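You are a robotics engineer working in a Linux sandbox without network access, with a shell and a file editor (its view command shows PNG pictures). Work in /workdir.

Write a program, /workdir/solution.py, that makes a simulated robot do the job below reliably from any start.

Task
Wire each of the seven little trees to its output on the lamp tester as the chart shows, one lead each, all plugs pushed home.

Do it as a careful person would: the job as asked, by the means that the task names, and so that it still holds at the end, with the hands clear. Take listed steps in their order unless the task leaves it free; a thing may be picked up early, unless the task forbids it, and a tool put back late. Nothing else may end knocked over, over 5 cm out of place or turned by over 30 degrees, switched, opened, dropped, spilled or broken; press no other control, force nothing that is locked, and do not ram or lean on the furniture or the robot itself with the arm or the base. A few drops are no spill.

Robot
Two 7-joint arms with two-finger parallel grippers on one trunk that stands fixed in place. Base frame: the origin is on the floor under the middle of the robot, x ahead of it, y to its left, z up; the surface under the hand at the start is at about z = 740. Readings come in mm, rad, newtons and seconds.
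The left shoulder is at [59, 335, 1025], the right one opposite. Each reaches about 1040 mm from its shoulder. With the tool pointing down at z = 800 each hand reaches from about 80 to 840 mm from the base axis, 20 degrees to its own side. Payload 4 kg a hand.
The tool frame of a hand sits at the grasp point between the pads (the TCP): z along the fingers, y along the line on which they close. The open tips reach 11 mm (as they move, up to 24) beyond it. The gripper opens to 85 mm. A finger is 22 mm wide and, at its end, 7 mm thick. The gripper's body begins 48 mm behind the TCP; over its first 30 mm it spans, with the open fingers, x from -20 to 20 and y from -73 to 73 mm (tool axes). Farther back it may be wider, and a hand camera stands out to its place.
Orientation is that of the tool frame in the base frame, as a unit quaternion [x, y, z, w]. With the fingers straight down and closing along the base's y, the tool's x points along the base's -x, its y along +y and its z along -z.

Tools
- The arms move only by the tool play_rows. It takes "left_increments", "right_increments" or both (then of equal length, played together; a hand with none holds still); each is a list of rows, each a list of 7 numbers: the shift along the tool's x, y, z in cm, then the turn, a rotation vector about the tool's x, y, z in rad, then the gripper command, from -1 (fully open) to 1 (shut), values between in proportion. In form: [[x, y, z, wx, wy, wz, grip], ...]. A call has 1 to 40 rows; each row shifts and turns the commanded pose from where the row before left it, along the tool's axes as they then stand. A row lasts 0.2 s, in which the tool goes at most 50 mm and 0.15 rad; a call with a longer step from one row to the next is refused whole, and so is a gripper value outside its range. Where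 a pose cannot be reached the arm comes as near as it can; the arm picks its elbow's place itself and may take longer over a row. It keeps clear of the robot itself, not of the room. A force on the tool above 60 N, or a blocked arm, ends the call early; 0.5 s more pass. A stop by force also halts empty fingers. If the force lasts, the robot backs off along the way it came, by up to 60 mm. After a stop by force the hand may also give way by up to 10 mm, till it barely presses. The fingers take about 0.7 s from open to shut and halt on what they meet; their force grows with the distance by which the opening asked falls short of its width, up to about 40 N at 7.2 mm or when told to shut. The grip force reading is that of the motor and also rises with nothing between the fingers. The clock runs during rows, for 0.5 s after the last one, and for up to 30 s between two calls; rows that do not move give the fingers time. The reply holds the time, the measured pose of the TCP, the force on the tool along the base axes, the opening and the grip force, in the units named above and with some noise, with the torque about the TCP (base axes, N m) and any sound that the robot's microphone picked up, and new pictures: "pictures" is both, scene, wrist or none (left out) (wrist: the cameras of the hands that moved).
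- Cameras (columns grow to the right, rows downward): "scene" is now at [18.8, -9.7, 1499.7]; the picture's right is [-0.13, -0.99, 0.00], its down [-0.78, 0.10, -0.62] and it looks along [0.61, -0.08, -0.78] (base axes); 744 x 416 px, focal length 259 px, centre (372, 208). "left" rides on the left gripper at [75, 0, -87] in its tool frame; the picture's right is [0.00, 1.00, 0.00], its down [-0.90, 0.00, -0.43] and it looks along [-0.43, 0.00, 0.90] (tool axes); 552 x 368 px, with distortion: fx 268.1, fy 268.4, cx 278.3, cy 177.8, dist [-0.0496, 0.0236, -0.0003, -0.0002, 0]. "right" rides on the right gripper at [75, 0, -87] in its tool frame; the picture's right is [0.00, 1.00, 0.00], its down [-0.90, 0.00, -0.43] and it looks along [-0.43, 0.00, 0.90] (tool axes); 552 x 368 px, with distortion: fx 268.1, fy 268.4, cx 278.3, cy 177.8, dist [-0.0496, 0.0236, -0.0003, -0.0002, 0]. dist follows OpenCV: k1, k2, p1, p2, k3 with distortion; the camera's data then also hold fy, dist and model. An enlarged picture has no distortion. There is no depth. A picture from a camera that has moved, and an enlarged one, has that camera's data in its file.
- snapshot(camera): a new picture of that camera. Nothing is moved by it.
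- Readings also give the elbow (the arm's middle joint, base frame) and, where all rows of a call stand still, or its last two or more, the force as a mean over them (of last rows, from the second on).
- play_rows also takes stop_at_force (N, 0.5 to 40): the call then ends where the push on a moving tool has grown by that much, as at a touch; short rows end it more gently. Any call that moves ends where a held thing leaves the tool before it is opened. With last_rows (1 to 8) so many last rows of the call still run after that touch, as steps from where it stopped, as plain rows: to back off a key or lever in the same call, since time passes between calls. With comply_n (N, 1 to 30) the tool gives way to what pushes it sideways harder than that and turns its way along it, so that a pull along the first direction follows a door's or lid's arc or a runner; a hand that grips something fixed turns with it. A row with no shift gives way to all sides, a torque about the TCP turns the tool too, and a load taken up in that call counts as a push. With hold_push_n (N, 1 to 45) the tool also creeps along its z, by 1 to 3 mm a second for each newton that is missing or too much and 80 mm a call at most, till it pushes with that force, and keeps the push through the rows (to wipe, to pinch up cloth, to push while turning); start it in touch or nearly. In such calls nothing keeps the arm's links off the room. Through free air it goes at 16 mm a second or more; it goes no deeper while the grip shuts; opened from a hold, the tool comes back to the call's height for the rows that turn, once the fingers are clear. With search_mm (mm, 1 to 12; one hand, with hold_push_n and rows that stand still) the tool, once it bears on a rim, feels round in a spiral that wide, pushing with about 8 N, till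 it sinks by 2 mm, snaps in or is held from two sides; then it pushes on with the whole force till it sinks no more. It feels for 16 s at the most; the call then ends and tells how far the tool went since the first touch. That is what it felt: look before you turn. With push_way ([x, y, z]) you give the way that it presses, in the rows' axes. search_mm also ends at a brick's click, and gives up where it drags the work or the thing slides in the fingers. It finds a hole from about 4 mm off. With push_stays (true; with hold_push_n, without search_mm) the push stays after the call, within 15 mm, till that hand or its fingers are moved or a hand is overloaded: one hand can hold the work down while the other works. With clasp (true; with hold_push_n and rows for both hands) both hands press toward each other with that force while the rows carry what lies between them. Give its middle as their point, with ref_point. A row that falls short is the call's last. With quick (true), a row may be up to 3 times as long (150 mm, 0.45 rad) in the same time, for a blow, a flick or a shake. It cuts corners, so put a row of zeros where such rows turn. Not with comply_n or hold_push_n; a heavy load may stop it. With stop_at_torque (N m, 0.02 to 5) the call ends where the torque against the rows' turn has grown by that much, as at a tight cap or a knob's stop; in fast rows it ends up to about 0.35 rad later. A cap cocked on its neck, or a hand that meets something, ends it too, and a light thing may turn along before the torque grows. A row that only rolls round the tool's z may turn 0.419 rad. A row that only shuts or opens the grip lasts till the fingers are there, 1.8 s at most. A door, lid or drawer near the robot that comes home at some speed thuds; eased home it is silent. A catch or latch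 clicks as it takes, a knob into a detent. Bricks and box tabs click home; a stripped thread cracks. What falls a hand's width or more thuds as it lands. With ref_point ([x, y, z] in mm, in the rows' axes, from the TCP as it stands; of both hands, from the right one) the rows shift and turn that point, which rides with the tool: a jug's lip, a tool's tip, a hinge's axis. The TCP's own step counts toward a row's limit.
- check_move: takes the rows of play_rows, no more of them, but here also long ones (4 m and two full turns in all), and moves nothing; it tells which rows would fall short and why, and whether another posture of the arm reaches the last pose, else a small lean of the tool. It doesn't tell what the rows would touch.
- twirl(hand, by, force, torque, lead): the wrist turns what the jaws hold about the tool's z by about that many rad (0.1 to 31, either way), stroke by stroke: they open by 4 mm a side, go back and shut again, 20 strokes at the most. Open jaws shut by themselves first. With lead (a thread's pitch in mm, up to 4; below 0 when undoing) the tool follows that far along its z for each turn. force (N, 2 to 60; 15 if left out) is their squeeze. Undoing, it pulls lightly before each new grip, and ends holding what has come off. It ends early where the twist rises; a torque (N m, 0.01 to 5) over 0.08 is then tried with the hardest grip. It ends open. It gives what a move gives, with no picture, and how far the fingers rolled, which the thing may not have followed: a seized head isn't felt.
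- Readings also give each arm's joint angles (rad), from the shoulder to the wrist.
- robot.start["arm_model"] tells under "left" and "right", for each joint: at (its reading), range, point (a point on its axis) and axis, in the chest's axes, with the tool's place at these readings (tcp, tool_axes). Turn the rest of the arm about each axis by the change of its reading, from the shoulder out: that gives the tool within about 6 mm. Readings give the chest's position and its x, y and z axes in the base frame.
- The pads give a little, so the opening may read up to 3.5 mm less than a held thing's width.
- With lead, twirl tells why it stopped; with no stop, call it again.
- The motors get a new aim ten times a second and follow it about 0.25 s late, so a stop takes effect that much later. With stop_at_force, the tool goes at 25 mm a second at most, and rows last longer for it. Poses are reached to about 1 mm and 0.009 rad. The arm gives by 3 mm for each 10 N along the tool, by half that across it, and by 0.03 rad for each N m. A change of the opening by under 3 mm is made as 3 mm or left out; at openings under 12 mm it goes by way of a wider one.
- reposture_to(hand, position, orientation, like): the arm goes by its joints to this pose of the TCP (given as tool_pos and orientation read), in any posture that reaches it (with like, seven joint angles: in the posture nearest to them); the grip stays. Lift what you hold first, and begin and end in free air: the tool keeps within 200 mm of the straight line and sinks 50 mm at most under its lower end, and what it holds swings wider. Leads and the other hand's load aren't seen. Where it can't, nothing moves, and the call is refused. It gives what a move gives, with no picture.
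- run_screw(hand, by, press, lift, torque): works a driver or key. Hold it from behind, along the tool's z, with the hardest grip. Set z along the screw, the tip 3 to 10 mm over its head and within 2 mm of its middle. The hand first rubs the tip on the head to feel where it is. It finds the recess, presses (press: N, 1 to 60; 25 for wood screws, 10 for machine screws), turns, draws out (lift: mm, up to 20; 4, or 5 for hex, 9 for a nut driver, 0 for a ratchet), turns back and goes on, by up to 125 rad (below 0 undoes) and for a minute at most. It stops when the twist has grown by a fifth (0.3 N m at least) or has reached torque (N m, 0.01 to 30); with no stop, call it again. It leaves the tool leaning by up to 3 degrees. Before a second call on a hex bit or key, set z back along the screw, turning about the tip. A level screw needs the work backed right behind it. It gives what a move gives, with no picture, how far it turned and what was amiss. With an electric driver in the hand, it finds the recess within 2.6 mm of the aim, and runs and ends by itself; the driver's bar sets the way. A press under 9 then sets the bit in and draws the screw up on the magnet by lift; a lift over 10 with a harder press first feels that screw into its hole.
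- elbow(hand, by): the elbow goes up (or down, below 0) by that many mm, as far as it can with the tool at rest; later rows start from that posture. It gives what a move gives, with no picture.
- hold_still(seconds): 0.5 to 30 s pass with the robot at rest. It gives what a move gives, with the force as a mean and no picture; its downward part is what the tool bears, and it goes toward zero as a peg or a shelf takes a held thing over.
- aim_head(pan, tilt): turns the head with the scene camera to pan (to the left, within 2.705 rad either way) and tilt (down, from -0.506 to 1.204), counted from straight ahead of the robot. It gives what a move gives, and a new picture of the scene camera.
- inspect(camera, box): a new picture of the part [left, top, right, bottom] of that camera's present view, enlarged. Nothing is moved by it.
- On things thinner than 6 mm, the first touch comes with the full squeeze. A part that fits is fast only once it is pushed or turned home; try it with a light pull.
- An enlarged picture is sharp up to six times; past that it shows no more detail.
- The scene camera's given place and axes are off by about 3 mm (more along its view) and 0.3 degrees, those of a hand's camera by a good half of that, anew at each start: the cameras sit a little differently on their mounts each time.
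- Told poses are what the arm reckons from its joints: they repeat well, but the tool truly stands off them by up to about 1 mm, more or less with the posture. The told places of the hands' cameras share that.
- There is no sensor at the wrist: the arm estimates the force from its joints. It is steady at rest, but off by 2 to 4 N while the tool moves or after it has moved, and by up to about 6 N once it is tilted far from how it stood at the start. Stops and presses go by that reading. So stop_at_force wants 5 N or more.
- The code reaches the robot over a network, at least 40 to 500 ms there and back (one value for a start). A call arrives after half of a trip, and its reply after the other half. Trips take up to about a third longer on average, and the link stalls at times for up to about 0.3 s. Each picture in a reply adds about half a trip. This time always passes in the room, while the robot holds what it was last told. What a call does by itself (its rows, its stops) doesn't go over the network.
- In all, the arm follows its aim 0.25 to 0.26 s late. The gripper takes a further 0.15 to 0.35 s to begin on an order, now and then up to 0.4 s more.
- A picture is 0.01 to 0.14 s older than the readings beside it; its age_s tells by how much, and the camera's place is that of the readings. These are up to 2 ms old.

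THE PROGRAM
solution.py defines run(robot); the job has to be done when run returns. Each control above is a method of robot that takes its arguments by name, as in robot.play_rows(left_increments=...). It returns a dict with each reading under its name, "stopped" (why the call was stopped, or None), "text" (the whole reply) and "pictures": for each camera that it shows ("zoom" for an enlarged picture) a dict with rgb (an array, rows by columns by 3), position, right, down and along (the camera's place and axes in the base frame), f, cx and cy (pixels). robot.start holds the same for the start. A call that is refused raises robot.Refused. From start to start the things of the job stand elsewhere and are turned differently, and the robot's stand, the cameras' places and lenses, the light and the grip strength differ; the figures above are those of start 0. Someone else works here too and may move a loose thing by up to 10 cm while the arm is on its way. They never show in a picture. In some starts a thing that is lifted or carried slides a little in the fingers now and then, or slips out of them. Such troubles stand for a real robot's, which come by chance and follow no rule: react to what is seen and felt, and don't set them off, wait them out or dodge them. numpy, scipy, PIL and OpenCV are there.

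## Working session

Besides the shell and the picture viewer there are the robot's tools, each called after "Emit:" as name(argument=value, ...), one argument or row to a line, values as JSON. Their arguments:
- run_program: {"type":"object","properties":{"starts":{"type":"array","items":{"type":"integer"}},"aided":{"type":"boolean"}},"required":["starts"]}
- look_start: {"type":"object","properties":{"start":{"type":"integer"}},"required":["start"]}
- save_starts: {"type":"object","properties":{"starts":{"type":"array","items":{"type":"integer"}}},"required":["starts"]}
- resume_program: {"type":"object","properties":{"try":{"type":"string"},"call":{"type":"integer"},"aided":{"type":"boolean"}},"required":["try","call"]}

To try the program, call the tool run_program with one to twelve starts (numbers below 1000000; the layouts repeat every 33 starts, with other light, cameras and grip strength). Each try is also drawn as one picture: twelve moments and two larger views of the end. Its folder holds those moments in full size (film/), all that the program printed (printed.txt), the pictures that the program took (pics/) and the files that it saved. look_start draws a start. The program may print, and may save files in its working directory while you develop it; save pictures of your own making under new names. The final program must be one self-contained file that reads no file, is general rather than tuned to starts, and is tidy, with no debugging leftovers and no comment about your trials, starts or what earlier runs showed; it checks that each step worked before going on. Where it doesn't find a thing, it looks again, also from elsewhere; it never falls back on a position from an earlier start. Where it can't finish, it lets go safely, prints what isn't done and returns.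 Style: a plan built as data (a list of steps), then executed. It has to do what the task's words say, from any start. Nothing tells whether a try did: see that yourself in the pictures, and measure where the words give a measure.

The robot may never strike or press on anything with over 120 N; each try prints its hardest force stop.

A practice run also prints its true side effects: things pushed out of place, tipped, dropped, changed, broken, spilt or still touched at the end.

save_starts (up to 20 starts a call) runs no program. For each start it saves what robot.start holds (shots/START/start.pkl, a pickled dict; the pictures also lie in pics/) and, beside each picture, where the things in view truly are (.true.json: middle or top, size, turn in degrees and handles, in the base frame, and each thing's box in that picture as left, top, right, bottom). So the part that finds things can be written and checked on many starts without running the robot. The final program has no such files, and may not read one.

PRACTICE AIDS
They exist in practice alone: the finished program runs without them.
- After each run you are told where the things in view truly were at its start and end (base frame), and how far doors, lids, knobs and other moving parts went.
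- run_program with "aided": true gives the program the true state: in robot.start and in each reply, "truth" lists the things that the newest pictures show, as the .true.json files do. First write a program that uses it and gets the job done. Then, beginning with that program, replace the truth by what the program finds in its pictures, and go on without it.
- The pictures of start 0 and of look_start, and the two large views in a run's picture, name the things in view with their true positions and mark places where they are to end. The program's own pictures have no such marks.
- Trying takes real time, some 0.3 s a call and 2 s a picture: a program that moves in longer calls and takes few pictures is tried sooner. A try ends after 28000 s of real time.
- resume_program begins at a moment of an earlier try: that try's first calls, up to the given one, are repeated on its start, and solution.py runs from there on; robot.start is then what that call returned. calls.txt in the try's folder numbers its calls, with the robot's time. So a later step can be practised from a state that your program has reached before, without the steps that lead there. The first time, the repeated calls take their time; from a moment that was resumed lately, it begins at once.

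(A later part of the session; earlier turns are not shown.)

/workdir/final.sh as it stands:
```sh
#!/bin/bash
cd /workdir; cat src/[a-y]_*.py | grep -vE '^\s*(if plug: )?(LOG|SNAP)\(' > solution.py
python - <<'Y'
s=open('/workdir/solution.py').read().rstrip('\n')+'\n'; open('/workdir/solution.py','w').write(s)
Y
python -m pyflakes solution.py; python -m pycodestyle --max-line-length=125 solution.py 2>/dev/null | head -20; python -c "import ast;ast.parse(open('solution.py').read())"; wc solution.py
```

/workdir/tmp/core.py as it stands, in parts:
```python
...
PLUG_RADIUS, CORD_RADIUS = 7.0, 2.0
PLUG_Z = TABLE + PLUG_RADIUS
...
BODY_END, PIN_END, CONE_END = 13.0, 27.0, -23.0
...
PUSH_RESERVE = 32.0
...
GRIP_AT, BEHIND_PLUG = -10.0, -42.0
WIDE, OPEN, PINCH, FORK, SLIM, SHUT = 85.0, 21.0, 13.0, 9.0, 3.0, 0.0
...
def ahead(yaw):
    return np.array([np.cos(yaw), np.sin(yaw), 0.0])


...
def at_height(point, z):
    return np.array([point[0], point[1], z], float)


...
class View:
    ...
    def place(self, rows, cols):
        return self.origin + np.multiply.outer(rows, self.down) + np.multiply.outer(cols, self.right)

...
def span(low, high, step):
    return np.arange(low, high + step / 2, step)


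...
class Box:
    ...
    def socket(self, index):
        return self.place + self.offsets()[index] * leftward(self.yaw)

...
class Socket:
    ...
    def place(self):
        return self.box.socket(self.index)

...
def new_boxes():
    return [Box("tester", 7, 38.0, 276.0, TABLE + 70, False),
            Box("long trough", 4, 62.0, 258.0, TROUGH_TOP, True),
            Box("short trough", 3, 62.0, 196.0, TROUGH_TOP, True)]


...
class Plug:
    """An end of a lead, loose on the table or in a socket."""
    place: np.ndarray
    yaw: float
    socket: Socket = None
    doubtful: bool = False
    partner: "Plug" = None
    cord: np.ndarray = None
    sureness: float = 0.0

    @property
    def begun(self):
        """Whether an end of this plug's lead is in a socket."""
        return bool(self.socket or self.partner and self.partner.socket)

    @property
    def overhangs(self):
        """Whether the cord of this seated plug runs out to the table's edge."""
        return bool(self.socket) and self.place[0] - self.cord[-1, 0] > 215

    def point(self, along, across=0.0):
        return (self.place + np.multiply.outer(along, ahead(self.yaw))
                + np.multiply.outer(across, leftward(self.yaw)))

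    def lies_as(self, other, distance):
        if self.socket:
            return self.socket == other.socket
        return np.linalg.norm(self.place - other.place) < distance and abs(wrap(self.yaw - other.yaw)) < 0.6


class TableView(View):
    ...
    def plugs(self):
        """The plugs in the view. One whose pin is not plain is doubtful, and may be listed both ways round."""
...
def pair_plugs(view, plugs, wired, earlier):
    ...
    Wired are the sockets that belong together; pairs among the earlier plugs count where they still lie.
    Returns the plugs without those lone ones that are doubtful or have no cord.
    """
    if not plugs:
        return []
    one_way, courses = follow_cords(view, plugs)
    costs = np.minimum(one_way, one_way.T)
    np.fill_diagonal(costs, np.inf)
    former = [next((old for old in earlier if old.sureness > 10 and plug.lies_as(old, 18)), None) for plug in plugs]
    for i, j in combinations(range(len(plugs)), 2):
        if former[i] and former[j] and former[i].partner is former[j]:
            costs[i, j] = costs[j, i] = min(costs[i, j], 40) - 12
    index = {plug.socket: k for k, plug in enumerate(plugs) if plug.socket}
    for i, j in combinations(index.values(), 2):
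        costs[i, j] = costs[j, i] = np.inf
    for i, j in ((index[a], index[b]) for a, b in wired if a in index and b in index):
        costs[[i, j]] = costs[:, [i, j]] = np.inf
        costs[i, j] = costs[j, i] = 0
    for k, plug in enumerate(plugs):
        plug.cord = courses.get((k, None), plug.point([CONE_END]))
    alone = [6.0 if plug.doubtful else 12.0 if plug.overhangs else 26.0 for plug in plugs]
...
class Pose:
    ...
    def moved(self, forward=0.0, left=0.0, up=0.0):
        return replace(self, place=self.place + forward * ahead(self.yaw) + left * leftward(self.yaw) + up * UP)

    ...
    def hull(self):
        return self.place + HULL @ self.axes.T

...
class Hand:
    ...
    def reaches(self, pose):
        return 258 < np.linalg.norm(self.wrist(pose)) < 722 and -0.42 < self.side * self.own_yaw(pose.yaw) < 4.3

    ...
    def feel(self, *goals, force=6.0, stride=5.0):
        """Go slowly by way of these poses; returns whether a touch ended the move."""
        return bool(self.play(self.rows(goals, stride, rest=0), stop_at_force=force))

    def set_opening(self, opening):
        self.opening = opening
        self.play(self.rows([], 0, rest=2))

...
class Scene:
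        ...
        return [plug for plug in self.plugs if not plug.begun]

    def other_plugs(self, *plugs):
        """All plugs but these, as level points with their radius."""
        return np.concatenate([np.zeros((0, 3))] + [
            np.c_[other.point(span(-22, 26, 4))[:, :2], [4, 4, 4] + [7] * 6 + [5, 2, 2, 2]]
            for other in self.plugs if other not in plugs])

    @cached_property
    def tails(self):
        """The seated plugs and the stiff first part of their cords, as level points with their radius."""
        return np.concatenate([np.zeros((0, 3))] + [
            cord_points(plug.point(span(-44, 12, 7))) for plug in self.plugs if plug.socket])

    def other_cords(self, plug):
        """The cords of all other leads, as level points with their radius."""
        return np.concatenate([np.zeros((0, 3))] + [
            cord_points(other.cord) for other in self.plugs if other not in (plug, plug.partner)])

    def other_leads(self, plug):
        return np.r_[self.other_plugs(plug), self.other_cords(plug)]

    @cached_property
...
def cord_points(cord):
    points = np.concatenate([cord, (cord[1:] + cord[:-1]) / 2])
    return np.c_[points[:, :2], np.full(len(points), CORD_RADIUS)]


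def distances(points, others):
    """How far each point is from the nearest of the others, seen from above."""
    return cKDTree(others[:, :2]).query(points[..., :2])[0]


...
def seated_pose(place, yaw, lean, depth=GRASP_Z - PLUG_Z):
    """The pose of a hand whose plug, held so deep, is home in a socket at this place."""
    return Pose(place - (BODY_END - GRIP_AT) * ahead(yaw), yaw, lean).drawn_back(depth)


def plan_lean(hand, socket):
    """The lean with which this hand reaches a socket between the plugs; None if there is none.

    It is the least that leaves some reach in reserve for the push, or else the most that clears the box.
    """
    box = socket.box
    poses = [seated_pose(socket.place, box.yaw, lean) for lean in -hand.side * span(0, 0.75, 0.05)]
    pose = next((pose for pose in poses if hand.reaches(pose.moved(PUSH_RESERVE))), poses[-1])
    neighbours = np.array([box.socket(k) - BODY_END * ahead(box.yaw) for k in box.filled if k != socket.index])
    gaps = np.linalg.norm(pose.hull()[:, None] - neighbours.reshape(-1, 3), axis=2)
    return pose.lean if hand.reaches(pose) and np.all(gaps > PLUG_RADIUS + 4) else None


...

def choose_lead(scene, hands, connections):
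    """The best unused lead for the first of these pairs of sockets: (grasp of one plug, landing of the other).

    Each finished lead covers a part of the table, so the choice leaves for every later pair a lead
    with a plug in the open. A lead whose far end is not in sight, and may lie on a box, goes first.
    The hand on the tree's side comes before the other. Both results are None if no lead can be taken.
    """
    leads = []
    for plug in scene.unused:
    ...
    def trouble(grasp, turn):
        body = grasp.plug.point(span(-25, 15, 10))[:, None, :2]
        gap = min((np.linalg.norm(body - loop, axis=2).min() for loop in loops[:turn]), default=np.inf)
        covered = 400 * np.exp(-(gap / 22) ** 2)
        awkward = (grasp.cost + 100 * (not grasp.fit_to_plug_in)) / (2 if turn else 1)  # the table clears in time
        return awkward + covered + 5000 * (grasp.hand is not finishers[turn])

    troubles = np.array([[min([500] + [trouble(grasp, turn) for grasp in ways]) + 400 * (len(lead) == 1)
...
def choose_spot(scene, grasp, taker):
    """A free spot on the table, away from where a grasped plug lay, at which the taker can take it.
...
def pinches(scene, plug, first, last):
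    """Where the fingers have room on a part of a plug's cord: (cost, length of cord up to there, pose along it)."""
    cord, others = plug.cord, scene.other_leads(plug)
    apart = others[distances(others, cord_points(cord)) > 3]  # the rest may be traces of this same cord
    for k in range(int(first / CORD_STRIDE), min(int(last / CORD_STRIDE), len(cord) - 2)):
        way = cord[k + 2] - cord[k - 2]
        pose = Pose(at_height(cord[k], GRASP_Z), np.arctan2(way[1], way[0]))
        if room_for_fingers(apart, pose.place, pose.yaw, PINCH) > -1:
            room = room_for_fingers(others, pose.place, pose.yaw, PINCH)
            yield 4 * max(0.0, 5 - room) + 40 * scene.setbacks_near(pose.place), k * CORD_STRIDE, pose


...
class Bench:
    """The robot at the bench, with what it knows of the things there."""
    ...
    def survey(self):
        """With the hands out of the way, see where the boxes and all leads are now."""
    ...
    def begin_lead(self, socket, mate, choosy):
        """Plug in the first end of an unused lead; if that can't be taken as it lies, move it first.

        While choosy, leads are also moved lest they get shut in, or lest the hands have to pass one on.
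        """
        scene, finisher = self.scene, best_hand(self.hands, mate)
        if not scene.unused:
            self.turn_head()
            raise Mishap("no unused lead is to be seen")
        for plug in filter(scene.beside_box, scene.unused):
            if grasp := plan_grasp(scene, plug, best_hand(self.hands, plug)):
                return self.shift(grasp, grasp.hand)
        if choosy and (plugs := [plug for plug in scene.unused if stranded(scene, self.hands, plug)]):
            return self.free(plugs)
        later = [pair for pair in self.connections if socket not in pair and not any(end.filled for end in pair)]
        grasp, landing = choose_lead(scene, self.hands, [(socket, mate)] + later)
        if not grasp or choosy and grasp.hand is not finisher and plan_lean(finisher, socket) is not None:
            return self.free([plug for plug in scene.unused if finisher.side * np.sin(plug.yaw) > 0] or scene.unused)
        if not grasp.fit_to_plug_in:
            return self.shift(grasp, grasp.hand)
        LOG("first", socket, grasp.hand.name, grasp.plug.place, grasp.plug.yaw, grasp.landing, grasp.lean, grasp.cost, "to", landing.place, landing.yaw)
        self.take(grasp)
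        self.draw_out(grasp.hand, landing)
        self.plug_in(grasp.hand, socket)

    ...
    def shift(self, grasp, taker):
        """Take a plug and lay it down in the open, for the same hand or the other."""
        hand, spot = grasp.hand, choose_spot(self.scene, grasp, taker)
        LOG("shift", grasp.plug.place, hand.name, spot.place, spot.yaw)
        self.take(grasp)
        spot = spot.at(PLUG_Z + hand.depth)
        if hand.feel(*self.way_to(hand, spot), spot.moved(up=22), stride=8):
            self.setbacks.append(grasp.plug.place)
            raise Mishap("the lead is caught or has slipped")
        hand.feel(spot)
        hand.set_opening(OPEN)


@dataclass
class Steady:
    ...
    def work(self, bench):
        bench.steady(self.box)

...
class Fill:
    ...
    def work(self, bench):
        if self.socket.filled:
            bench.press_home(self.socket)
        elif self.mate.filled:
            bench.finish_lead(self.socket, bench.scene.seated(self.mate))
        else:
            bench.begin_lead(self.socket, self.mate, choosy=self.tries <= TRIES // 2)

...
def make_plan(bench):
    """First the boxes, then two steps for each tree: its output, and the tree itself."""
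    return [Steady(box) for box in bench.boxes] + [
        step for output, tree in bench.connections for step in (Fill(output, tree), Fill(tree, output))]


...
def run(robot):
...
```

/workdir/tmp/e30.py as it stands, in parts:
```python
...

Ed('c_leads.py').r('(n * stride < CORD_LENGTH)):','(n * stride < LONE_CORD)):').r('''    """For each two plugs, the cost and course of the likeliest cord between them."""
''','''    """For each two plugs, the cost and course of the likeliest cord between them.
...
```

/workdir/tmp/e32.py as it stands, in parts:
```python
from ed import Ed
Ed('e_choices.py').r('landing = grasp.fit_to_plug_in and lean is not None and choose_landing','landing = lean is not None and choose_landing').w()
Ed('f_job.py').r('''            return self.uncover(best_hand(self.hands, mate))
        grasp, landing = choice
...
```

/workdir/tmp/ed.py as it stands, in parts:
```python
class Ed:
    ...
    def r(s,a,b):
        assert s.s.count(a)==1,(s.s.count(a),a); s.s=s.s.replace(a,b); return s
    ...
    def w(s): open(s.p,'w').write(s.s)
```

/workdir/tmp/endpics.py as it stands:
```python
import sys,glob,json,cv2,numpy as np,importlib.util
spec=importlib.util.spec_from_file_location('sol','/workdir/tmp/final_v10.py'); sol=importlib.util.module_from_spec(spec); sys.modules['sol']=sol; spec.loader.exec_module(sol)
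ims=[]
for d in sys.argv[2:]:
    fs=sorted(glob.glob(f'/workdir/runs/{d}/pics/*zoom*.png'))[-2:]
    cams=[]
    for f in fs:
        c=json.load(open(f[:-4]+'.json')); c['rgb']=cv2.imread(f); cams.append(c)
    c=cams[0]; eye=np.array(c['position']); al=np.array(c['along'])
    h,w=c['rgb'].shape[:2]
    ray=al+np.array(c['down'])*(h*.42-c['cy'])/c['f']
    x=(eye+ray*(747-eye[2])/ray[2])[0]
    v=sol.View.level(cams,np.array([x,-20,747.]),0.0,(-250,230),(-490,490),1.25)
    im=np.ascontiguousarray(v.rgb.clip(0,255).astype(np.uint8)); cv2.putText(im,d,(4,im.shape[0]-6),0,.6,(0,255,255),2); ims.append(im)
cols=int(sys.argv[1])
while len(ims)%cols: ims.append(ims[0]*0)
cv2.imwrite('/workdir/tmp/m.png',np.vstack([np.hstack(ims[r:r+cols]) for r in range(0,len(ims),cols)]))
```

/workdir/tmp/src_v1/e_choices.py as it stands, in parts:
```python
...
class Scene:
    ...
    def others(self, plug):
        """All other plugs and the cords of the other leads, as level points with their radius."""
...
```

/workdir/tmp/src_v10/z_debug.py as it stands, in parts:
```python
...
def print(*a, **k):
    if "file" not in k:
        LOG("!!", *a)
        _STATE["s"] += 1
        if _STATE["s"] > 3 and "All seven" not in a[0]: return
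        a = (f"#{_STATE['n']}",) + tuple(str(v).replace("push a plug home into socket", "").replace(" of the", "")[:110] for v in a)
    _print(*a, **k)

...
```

```bash
cd /workdir/tmp; python - <<'X'
from ed import Ed
Ed('c_leads.py').r('''    sureness: float = 0.0

''','''    sureness: float = 0.0
    laid_down: bool = False  # a hand has put it here since it was seen, and its cord may have turned it

''').r('''        return np.linalg.norm(self.place - other.place) < distance and abs(wrap(self.yaw - other.yaw)) < 0.6
''','''        gap = np.linalg.norm(self.place - other.place)
        return gap < 35 if other.laid_down else gap < distance and abs(wrap(self.yaw - other.yaw)) < 0.6
''').r('''    former = [next((old for old in earlier if old.sureness > 10 and plug.lies_as(old, 18)), None) for plug in plugs]
    for i, j in combinations(range(len(plugs)), 2):
        if former[i] and former[j] and former[i].partner is former[j]:
            costs[i, j] = costs[j, i] = min(costs[i, j], 40) - 12
''','''    former = [min((old for old in earlier if old.sureness > 10 and plug.lies_as(old, 18)),
                  key=lambda old: np.linalg.norm(old.place - plug.place), default=None) for plug in plugs]
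    for i, j in combinations(range(len(plugs)), 2):
        if former[i] and former[j]:
            were_paired = former[i].partner is former[j]
            costs[i, j] = costs[j, i] = min(costs[i, j], 40) - 12 if were_paired else costs[i, j] + 20
''').w()
Ed('e_choices.py').r('''    It is the least that leaves some reach in reserve for the push, or else the most that clears the box.
    """
    box = socket.box
    poses = [seated_pose(socket.place, box.yaw, lean) for lean in -hand.side * span(0, 0.75, 0.05)]
    pose = next((pose for pose in poses if hand.reaches(pose.moved(PUSH_RESERVE))), poses[-1])
    neighbours = np.array([box.socket(k) - BODY_END * ahead(box.yaw) for k in box.filled if k != socket.index])
    gaps = np.linalg.norm(pose.hull()[:, None] - neighbours.reshape(-1, 3), axis=2)
    return pose.lean if hand.reaches(pose) and np.all(gaps > PLUG_RADIUS + 4) else None
''','''    It is the least that leaves some reach in reserve for the push, or else the most that clears the box and the plugs.
    """
    box, best = socket.box, None
    neighbours = np.array([box.socket(k) - BODY_END * ahead(box.yaw) for k in box.filled if k != socket.index])
    for lean in -hand.side * span(0, 0.75, 0.05):
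        pose = seated_pose(socket.place, box.yaw, lean)
        gaps = np.linalg.norm(pose.hull()[:, None] - neighbours.reshape(-1, 3), axis=2)
        if hand.reaches(pose) and np.all(gaps > PLUG_RADIUS + 4):
            best = lean
            if hand.reaches(pose.moved(PUSH_RESERVE)):
                break
    return best
''').r('''def choose_lead(scene, hands, connections):''','''def suits(scene, grasp, finisher):
    """Whether a lead may be begun so: by the hand on the tree's side, or by either if it has to go first of all."""
    return grasp.hand is finisher or not (grasp.plug.partner or any(plug.socket for plug in scene.plugs))


def choose_lead(scene, hands, connections):''').r('''        return awkward + covered + 5000 * (grasp.hand is not finishers[turn])
''','''        handover = 250 * (grasp.hand is not finishers[turn]) + 5000 * (not suits(scene, grasp, finishers[turn]))
        return awkward + covered + handover
''').r('''    def other_leads(self, plug):''','''    @cached_property
    def finished_cords(self):
        """The cords of the leads that have both plugs seated, as level points with their radius."""
        return np.concatenate([np.zeros((0, 3))] + [
            cord_points(plug.cord) for plug in self.plugs if plug.socket and plug.partner and plug.partner.socket])

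    def other_leads(self, plug):''').r('''    apart = others[distances(others, cord_points(cord)) > 3]  # the rest may be traces of this same cord
''','''    retraced = distances(others, cord_points(cord)) < 3  # these may be traces of this same cord
    apart = np.r_[others[~retraced], scene.finished_cords]
''').w()
Ed('f_job.py').r('''        if not grasp or choosy and grasp.hand is not finisher and plan_lean(finisher, socket) is not None:''','''        if not grasp or choosy and not suits(scene, grasp, finisher) and plan_lean(finisher, socket) is not None:''').r('''        hand.feel(spot)
        hand.set_opening(OPEN)
''','''        hand.feel(spot)
        hand.set_opening(OPEN)
        grasp.plug.place, grasp.plug.laid_down = at_height(spot.moved(-GRIP_AT).place, PLUG_Z), True
''').w()
X
cat > t42.py <<'X'
# replay surveys of whole runs with memory; compare old (v10) and new pairings and planned actions
import sys,importlib.util,pickle,glob,os,re,numpy as np
from multiprocessing import Pool
import off
def load(name,text):
    spec=importlib.util.spec_from_loader(name,None); m=importlib.util.module_from_spec(spec); sys.modules[name]=m; exec(text,m.__dict__); m.LOG=m.SNAP=lambda *a:None; return m
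OLD=load('old',open('final_v10.py').read()); NEW=load('new',open('core.py').read())
def fresh(M,d,b=None):
    if b is None:
        b=M.Bench(off._R); b.middle=d['middle']; b.head=d['head']; b.boxes=M.new_boxes()
        for h in b.hands: h.park=lambda:None
    for bx,v in zip(b.boxes,d['boxes']): vars(bx).update({k:(set(x) if isinstance(x,set) else x) for k,x in v.items()})
    b.connections=sorted((tuple(M.Socket(b.boxes[i],k) for i,k in sorted(w)) for w in d["wired"]),key=b.turn_of)
    b.table_pictures=lambda:d['cams']; return b
def act(M,b):
    out=[]; s=b.scene
    b.take=lambda g:out.append(f'take {g.hand.name[0]} {g.plug.place[:2].round()} L{g.landing}')
    b.draw_out=lambda h,l:None
    b.plug_in=lambda h,so:out.append(f'{so.box.name[0]}{so.index+1} lean {M.plan_lean(h,so):.2f}')
    def shift(g,t):
        p=M.choose_spot(s,g,t); out.append(f'shift {g.hand.name[0]} {g.plug.place[:2].round()}')
        if M is NEW: g.plug.place,g.plug.laid_down=M.at_height(p.moved(10).place,747),True
    b.shift=shift
    b.pull=lambda p:out.append(f'pull {p.hand.name[0]} {p.way[0].place[:2].round()} {p.way[-1].place[:2].round()}')
    b.rake=lambda *a:out.append('rake'); b.turn_head=lambda:None; b.press_home=lambda so:out.append('press')
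    st=next((st for st in M.make_plan(b) if not st.done),None)
    if isinstance(st,M.Fill):
        try: st.work(b)
        except M.Mishap as m: out.append('!! '+str(m))
    return ' '.join(out)
def pairs(s): return sorted(tuple(sorted((tuple(p.place[:2].round()),tuple(p.partner.place[:2].round())))) for p in s.plugs if p.partner and p.sureness>6)
cache={}
for M in (OLD,NEW):
    def wrap(M=M,f=M.follow_cords):
        def g(view,plugs):
            k=tuple(round(float(v),3) for p in plugs for v in p.place)
            if k not in cache: cache.clear(); cache[k]=f(view,plugs)
            a,c=cache[k]; return a.copy(),c
        M.follow_cords=g
    wrap()
def one(run):
    bs=[None,None]; R=[]; n=0; low=99
    for f in sorted(glob.glob(run+'/sv*.pkl'))[2:int(os.environ.get('UPTO',99))]:
        d=pickle.load(open(f,'rb')); res=[]
        for k,M in enumerate((OLD,NEW)):
            b=bs[k]=fresh(M,d,bs[k]); s=b.survey(); res.append((pairs(s),act(M,b)))
        n+=1
        if res[0]!=res[1]: R.append(f"{f[-22:-4]} pairs {'same' if res[0][0]==res[1][0] else (len(res[0][0])//2,len(res[1][0])//2,len(set(res[1][0])-set(res[0][0])))} | {res[0][1]} || {res[1][1]}")
    print('\n'.join(R+[f'{run[-12:]} {n} looks']),flush=True)
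if __name__=='__main__':
    with Pool(2) as p: p.map(one,[d for a in sys.argv[1:] for d in sorted(glob.glob('/workdir/runs/'+a))],1)
X
time UPTO=20 timeout 500 python t42.py 049_start119 049_start121
```

```text
049_start119/sv265 pairs same | take l [557. 264.] L-10.0 t3 lean -0.45 || take r [ 572. -223.] L-10.0 t3 lean 0.55
049_start119/sv306 pairs (5, 7, 2) | pull r [ 590. -320.] [ 597. -260.] || take r [ 562. -159.] L-10.0 s1 lean 0.00
049_start119 18 looks
049_start121/sv028 pairs same | take l [504. 291.] L-10.0 t6 lean -0.15 || take r [ 591. -276.] L-10.0 t6 lean 0.00
049_start121/sv038 pairs same | take l [504. 291.] L-10.0 t6 lean -0.15 || take r [ 592. -276.] L-10.0 t6 lean 0.00
049_start121/sv047 pairs same | take l [504. 291.] L-10.0 t6 lean -0.15 || take r [ 592. -276.] L-10.0 t6 lean 0.00
049_start121 18 looks
real	0m43.231s
user	1m16.380s
sys	0m1.193s
```

```bash
cd /workdir/tmp; time timeout 570 python t42.py '047_*' '042_*' 2>&1 | cut -c1-200
```

```text
047_start107 19 looks
047_start110 18 looks
047_start112 18 looks
047_start145 18 looks
/047_start65 19 looks
/047_start71 17 looks
/047_start73 19 looks
/047_start76 20 looks
/047_start84 17 looks
/047_start77 19 looks
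/047_start90 17 looks
/047_start87 19 looks
/042_start54 18 looks
/042_start53 19 looks
/042_start55/sv036 pairs same | take l [506. 286.] L-10.0 t6 lean -0.15 || take r [ 592. -278.] L-10.0 t6 lean 0.00
/042_start55 17 looks
/042_start56 19 looks
/042_start58 17 looks
/042_start57 18 looks
/042_start60 19 looks
/042_start59 19 looks
/042_start61 16 looks
/042_start62 18 looks
/042_start63 18 looks
/042_start64 18 looks
real	6m9.125s
user	11m36.552s
sys	0m9.331s
```

```bash
cd /workdir; ./final.sh 2>&1 | tail -1; awk 'length>120{print FILENAME": "FNR": "length}' solution.py; grep -nE 'LOG|SNAP|pickle|open\(' solution.py; cp solution.py tmp/final_v11.py; rm -rf tmp/src_v11; cp -r src tmp/src_v11; diff tmp/final_v10.py solution.py; python tmp/endpics.py 3 049_start{118,121,89,91,92,126,94,95,96,97,176}; python -c "
import cv2; i=cv2.imread('tmp/m.png'); cv2.imwrite('tmp/m.png',cv2.resize(i,None,fx=.8,fy=.8,interpolation=cv2.INTER_AREA))"
```

```text
 1712  9648 80377 solution.py
422a423
>     laid_down: bool = False  # a hand has put it here since it was seen, and its cord may have turned it
441c442,443
<         return np.linalg.norm(self.place - other.place) < distance and abs(wrap(self.yaw - other.yaw)) < 0.6
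---
>         gap = np.linalg.norm(self.place - other.place)
>         return gap < 35 if other.laid_down else gap < distance and abs(wrap(self.yaw - other.yaw)) < 0.6
606c608,609
<     former = [next((old for old in earlier if old.sureness > 10 and plug.lies_as(old, 18)), None) for plug in plugs]
---
>     former = [min((old for old in earlier if old.sureness > 10 and plug.lies_as(old, 18)),
>                   key=lambda old: np.linalg.norm(old.place - plug.place), default=None) for plug in plugs]
608,609c611,613
<         if former[i] and former[j] and former[i].partner is former[j]:
<             costs[i, j] = costs[j, i] = min(costs[i, j], 40) - 12
---
>         if former[i] and former[j]:
>             were_paired = former[i].partner is former[j]
>             costs[i, j] = costs[j, i] = min(costs[i, j], 40) - 12 if were_paired else costs[i, j] + 20
903a908,913
>     @cached_property
>     def finished_cords(self):
>         """The cords of the leads that have both plugs seated, as level points with their radius."""
>         return np.concatenate([np.zeros((0, 3))] + [
>             cord_points(plug.cord) for plug in self.plugs if plug.socket and plug.partner and plug.partner.socket])
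> 
1024c1034
<     It is the least that leaves some reach in reserve for the push, or else the most that clears the box.
---
>     It is the least that leaves some reach in reserve for the push, or else the most that clears the box and the plugs.
1026,1028c1036
<     box = socket.box
<     poses = [seated_pose(socket.place, box.yaw, lean) for lean in -hand.side * span(0, 0.75, 0.05)]
<     pose = next((pose for pose in poses if hand.reaches(pose.moved(PUSH_RESERVE))), poses[-1])
---
>     box, best = socket.box, None
1030,1031c1038,1045
<     gaps = np.linalg.norm(pose.hull()[:, None] - neighbours.reshape(-1, 3), axis=2)
<     return pose.lean if hand.reaches(pose) and np.all(gaps > PLUG_RADIUS + 4) else None
---
>     for lean in -hand.side * span(0, 0.75, 0.05):
>         pose = seated_pose(socket.place, box.yaw, lean)
>         gaps = np.linalg.norm(pose.hull()[:, None] - neighbours.reshape(-1, 3), axis=2)
>         if hand.reaches(pose) and np.all(gaps > PLUG_RADIUS + 4):
>             best = lean
>             if hand.reaches(pose.moved(PUSH_RESERVE)):
>                 break
>     return best
1094a1109,1113
> def suits(scene, grasp, finisher):
>     """Whether a lead may be begun so: by the hand on the tree's side, or by either if it has to go first of all."""
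>     return grasp.hand is finisher or not (grasp.plug.partner or any(plug.socket for plug in scene.plugs))
> 
> 
1115c1134,1135
<         return awkward + covered + 5000 * (grasp.hand is not finishers[turn])
---
>         handover = 250 * (grasp.hand is not finishers[turn]) + 5000 * (not suits(scene, grasp, finishers[turn]))
>         return awkward + covered + handover
1175c1195,1196
<     apart = others[distances(others, cord_points(cord)) > 3]  # the rest may be traces of this same cord
---
>     retraced = distances(others, cord_points(cord)) < 3  # these may be traces of this same cord
>     apart = np.r_[others[~retraced], scene.finished_cords]
1558c1579
<         if not grasp or choosy and grasp.hand is not finisher and plan_lean(finisher, socket) is not None:
---
>         if not grasp or choosy and not suits(scene, grasp, finisher) and plan_lean(finisher, socket) is not None:
1597a1619
>         grasp.plug.place, grasp.plug.laid_down = at_height(spot.moved(-GRIP_AT).place, PLUG_Z), True
```

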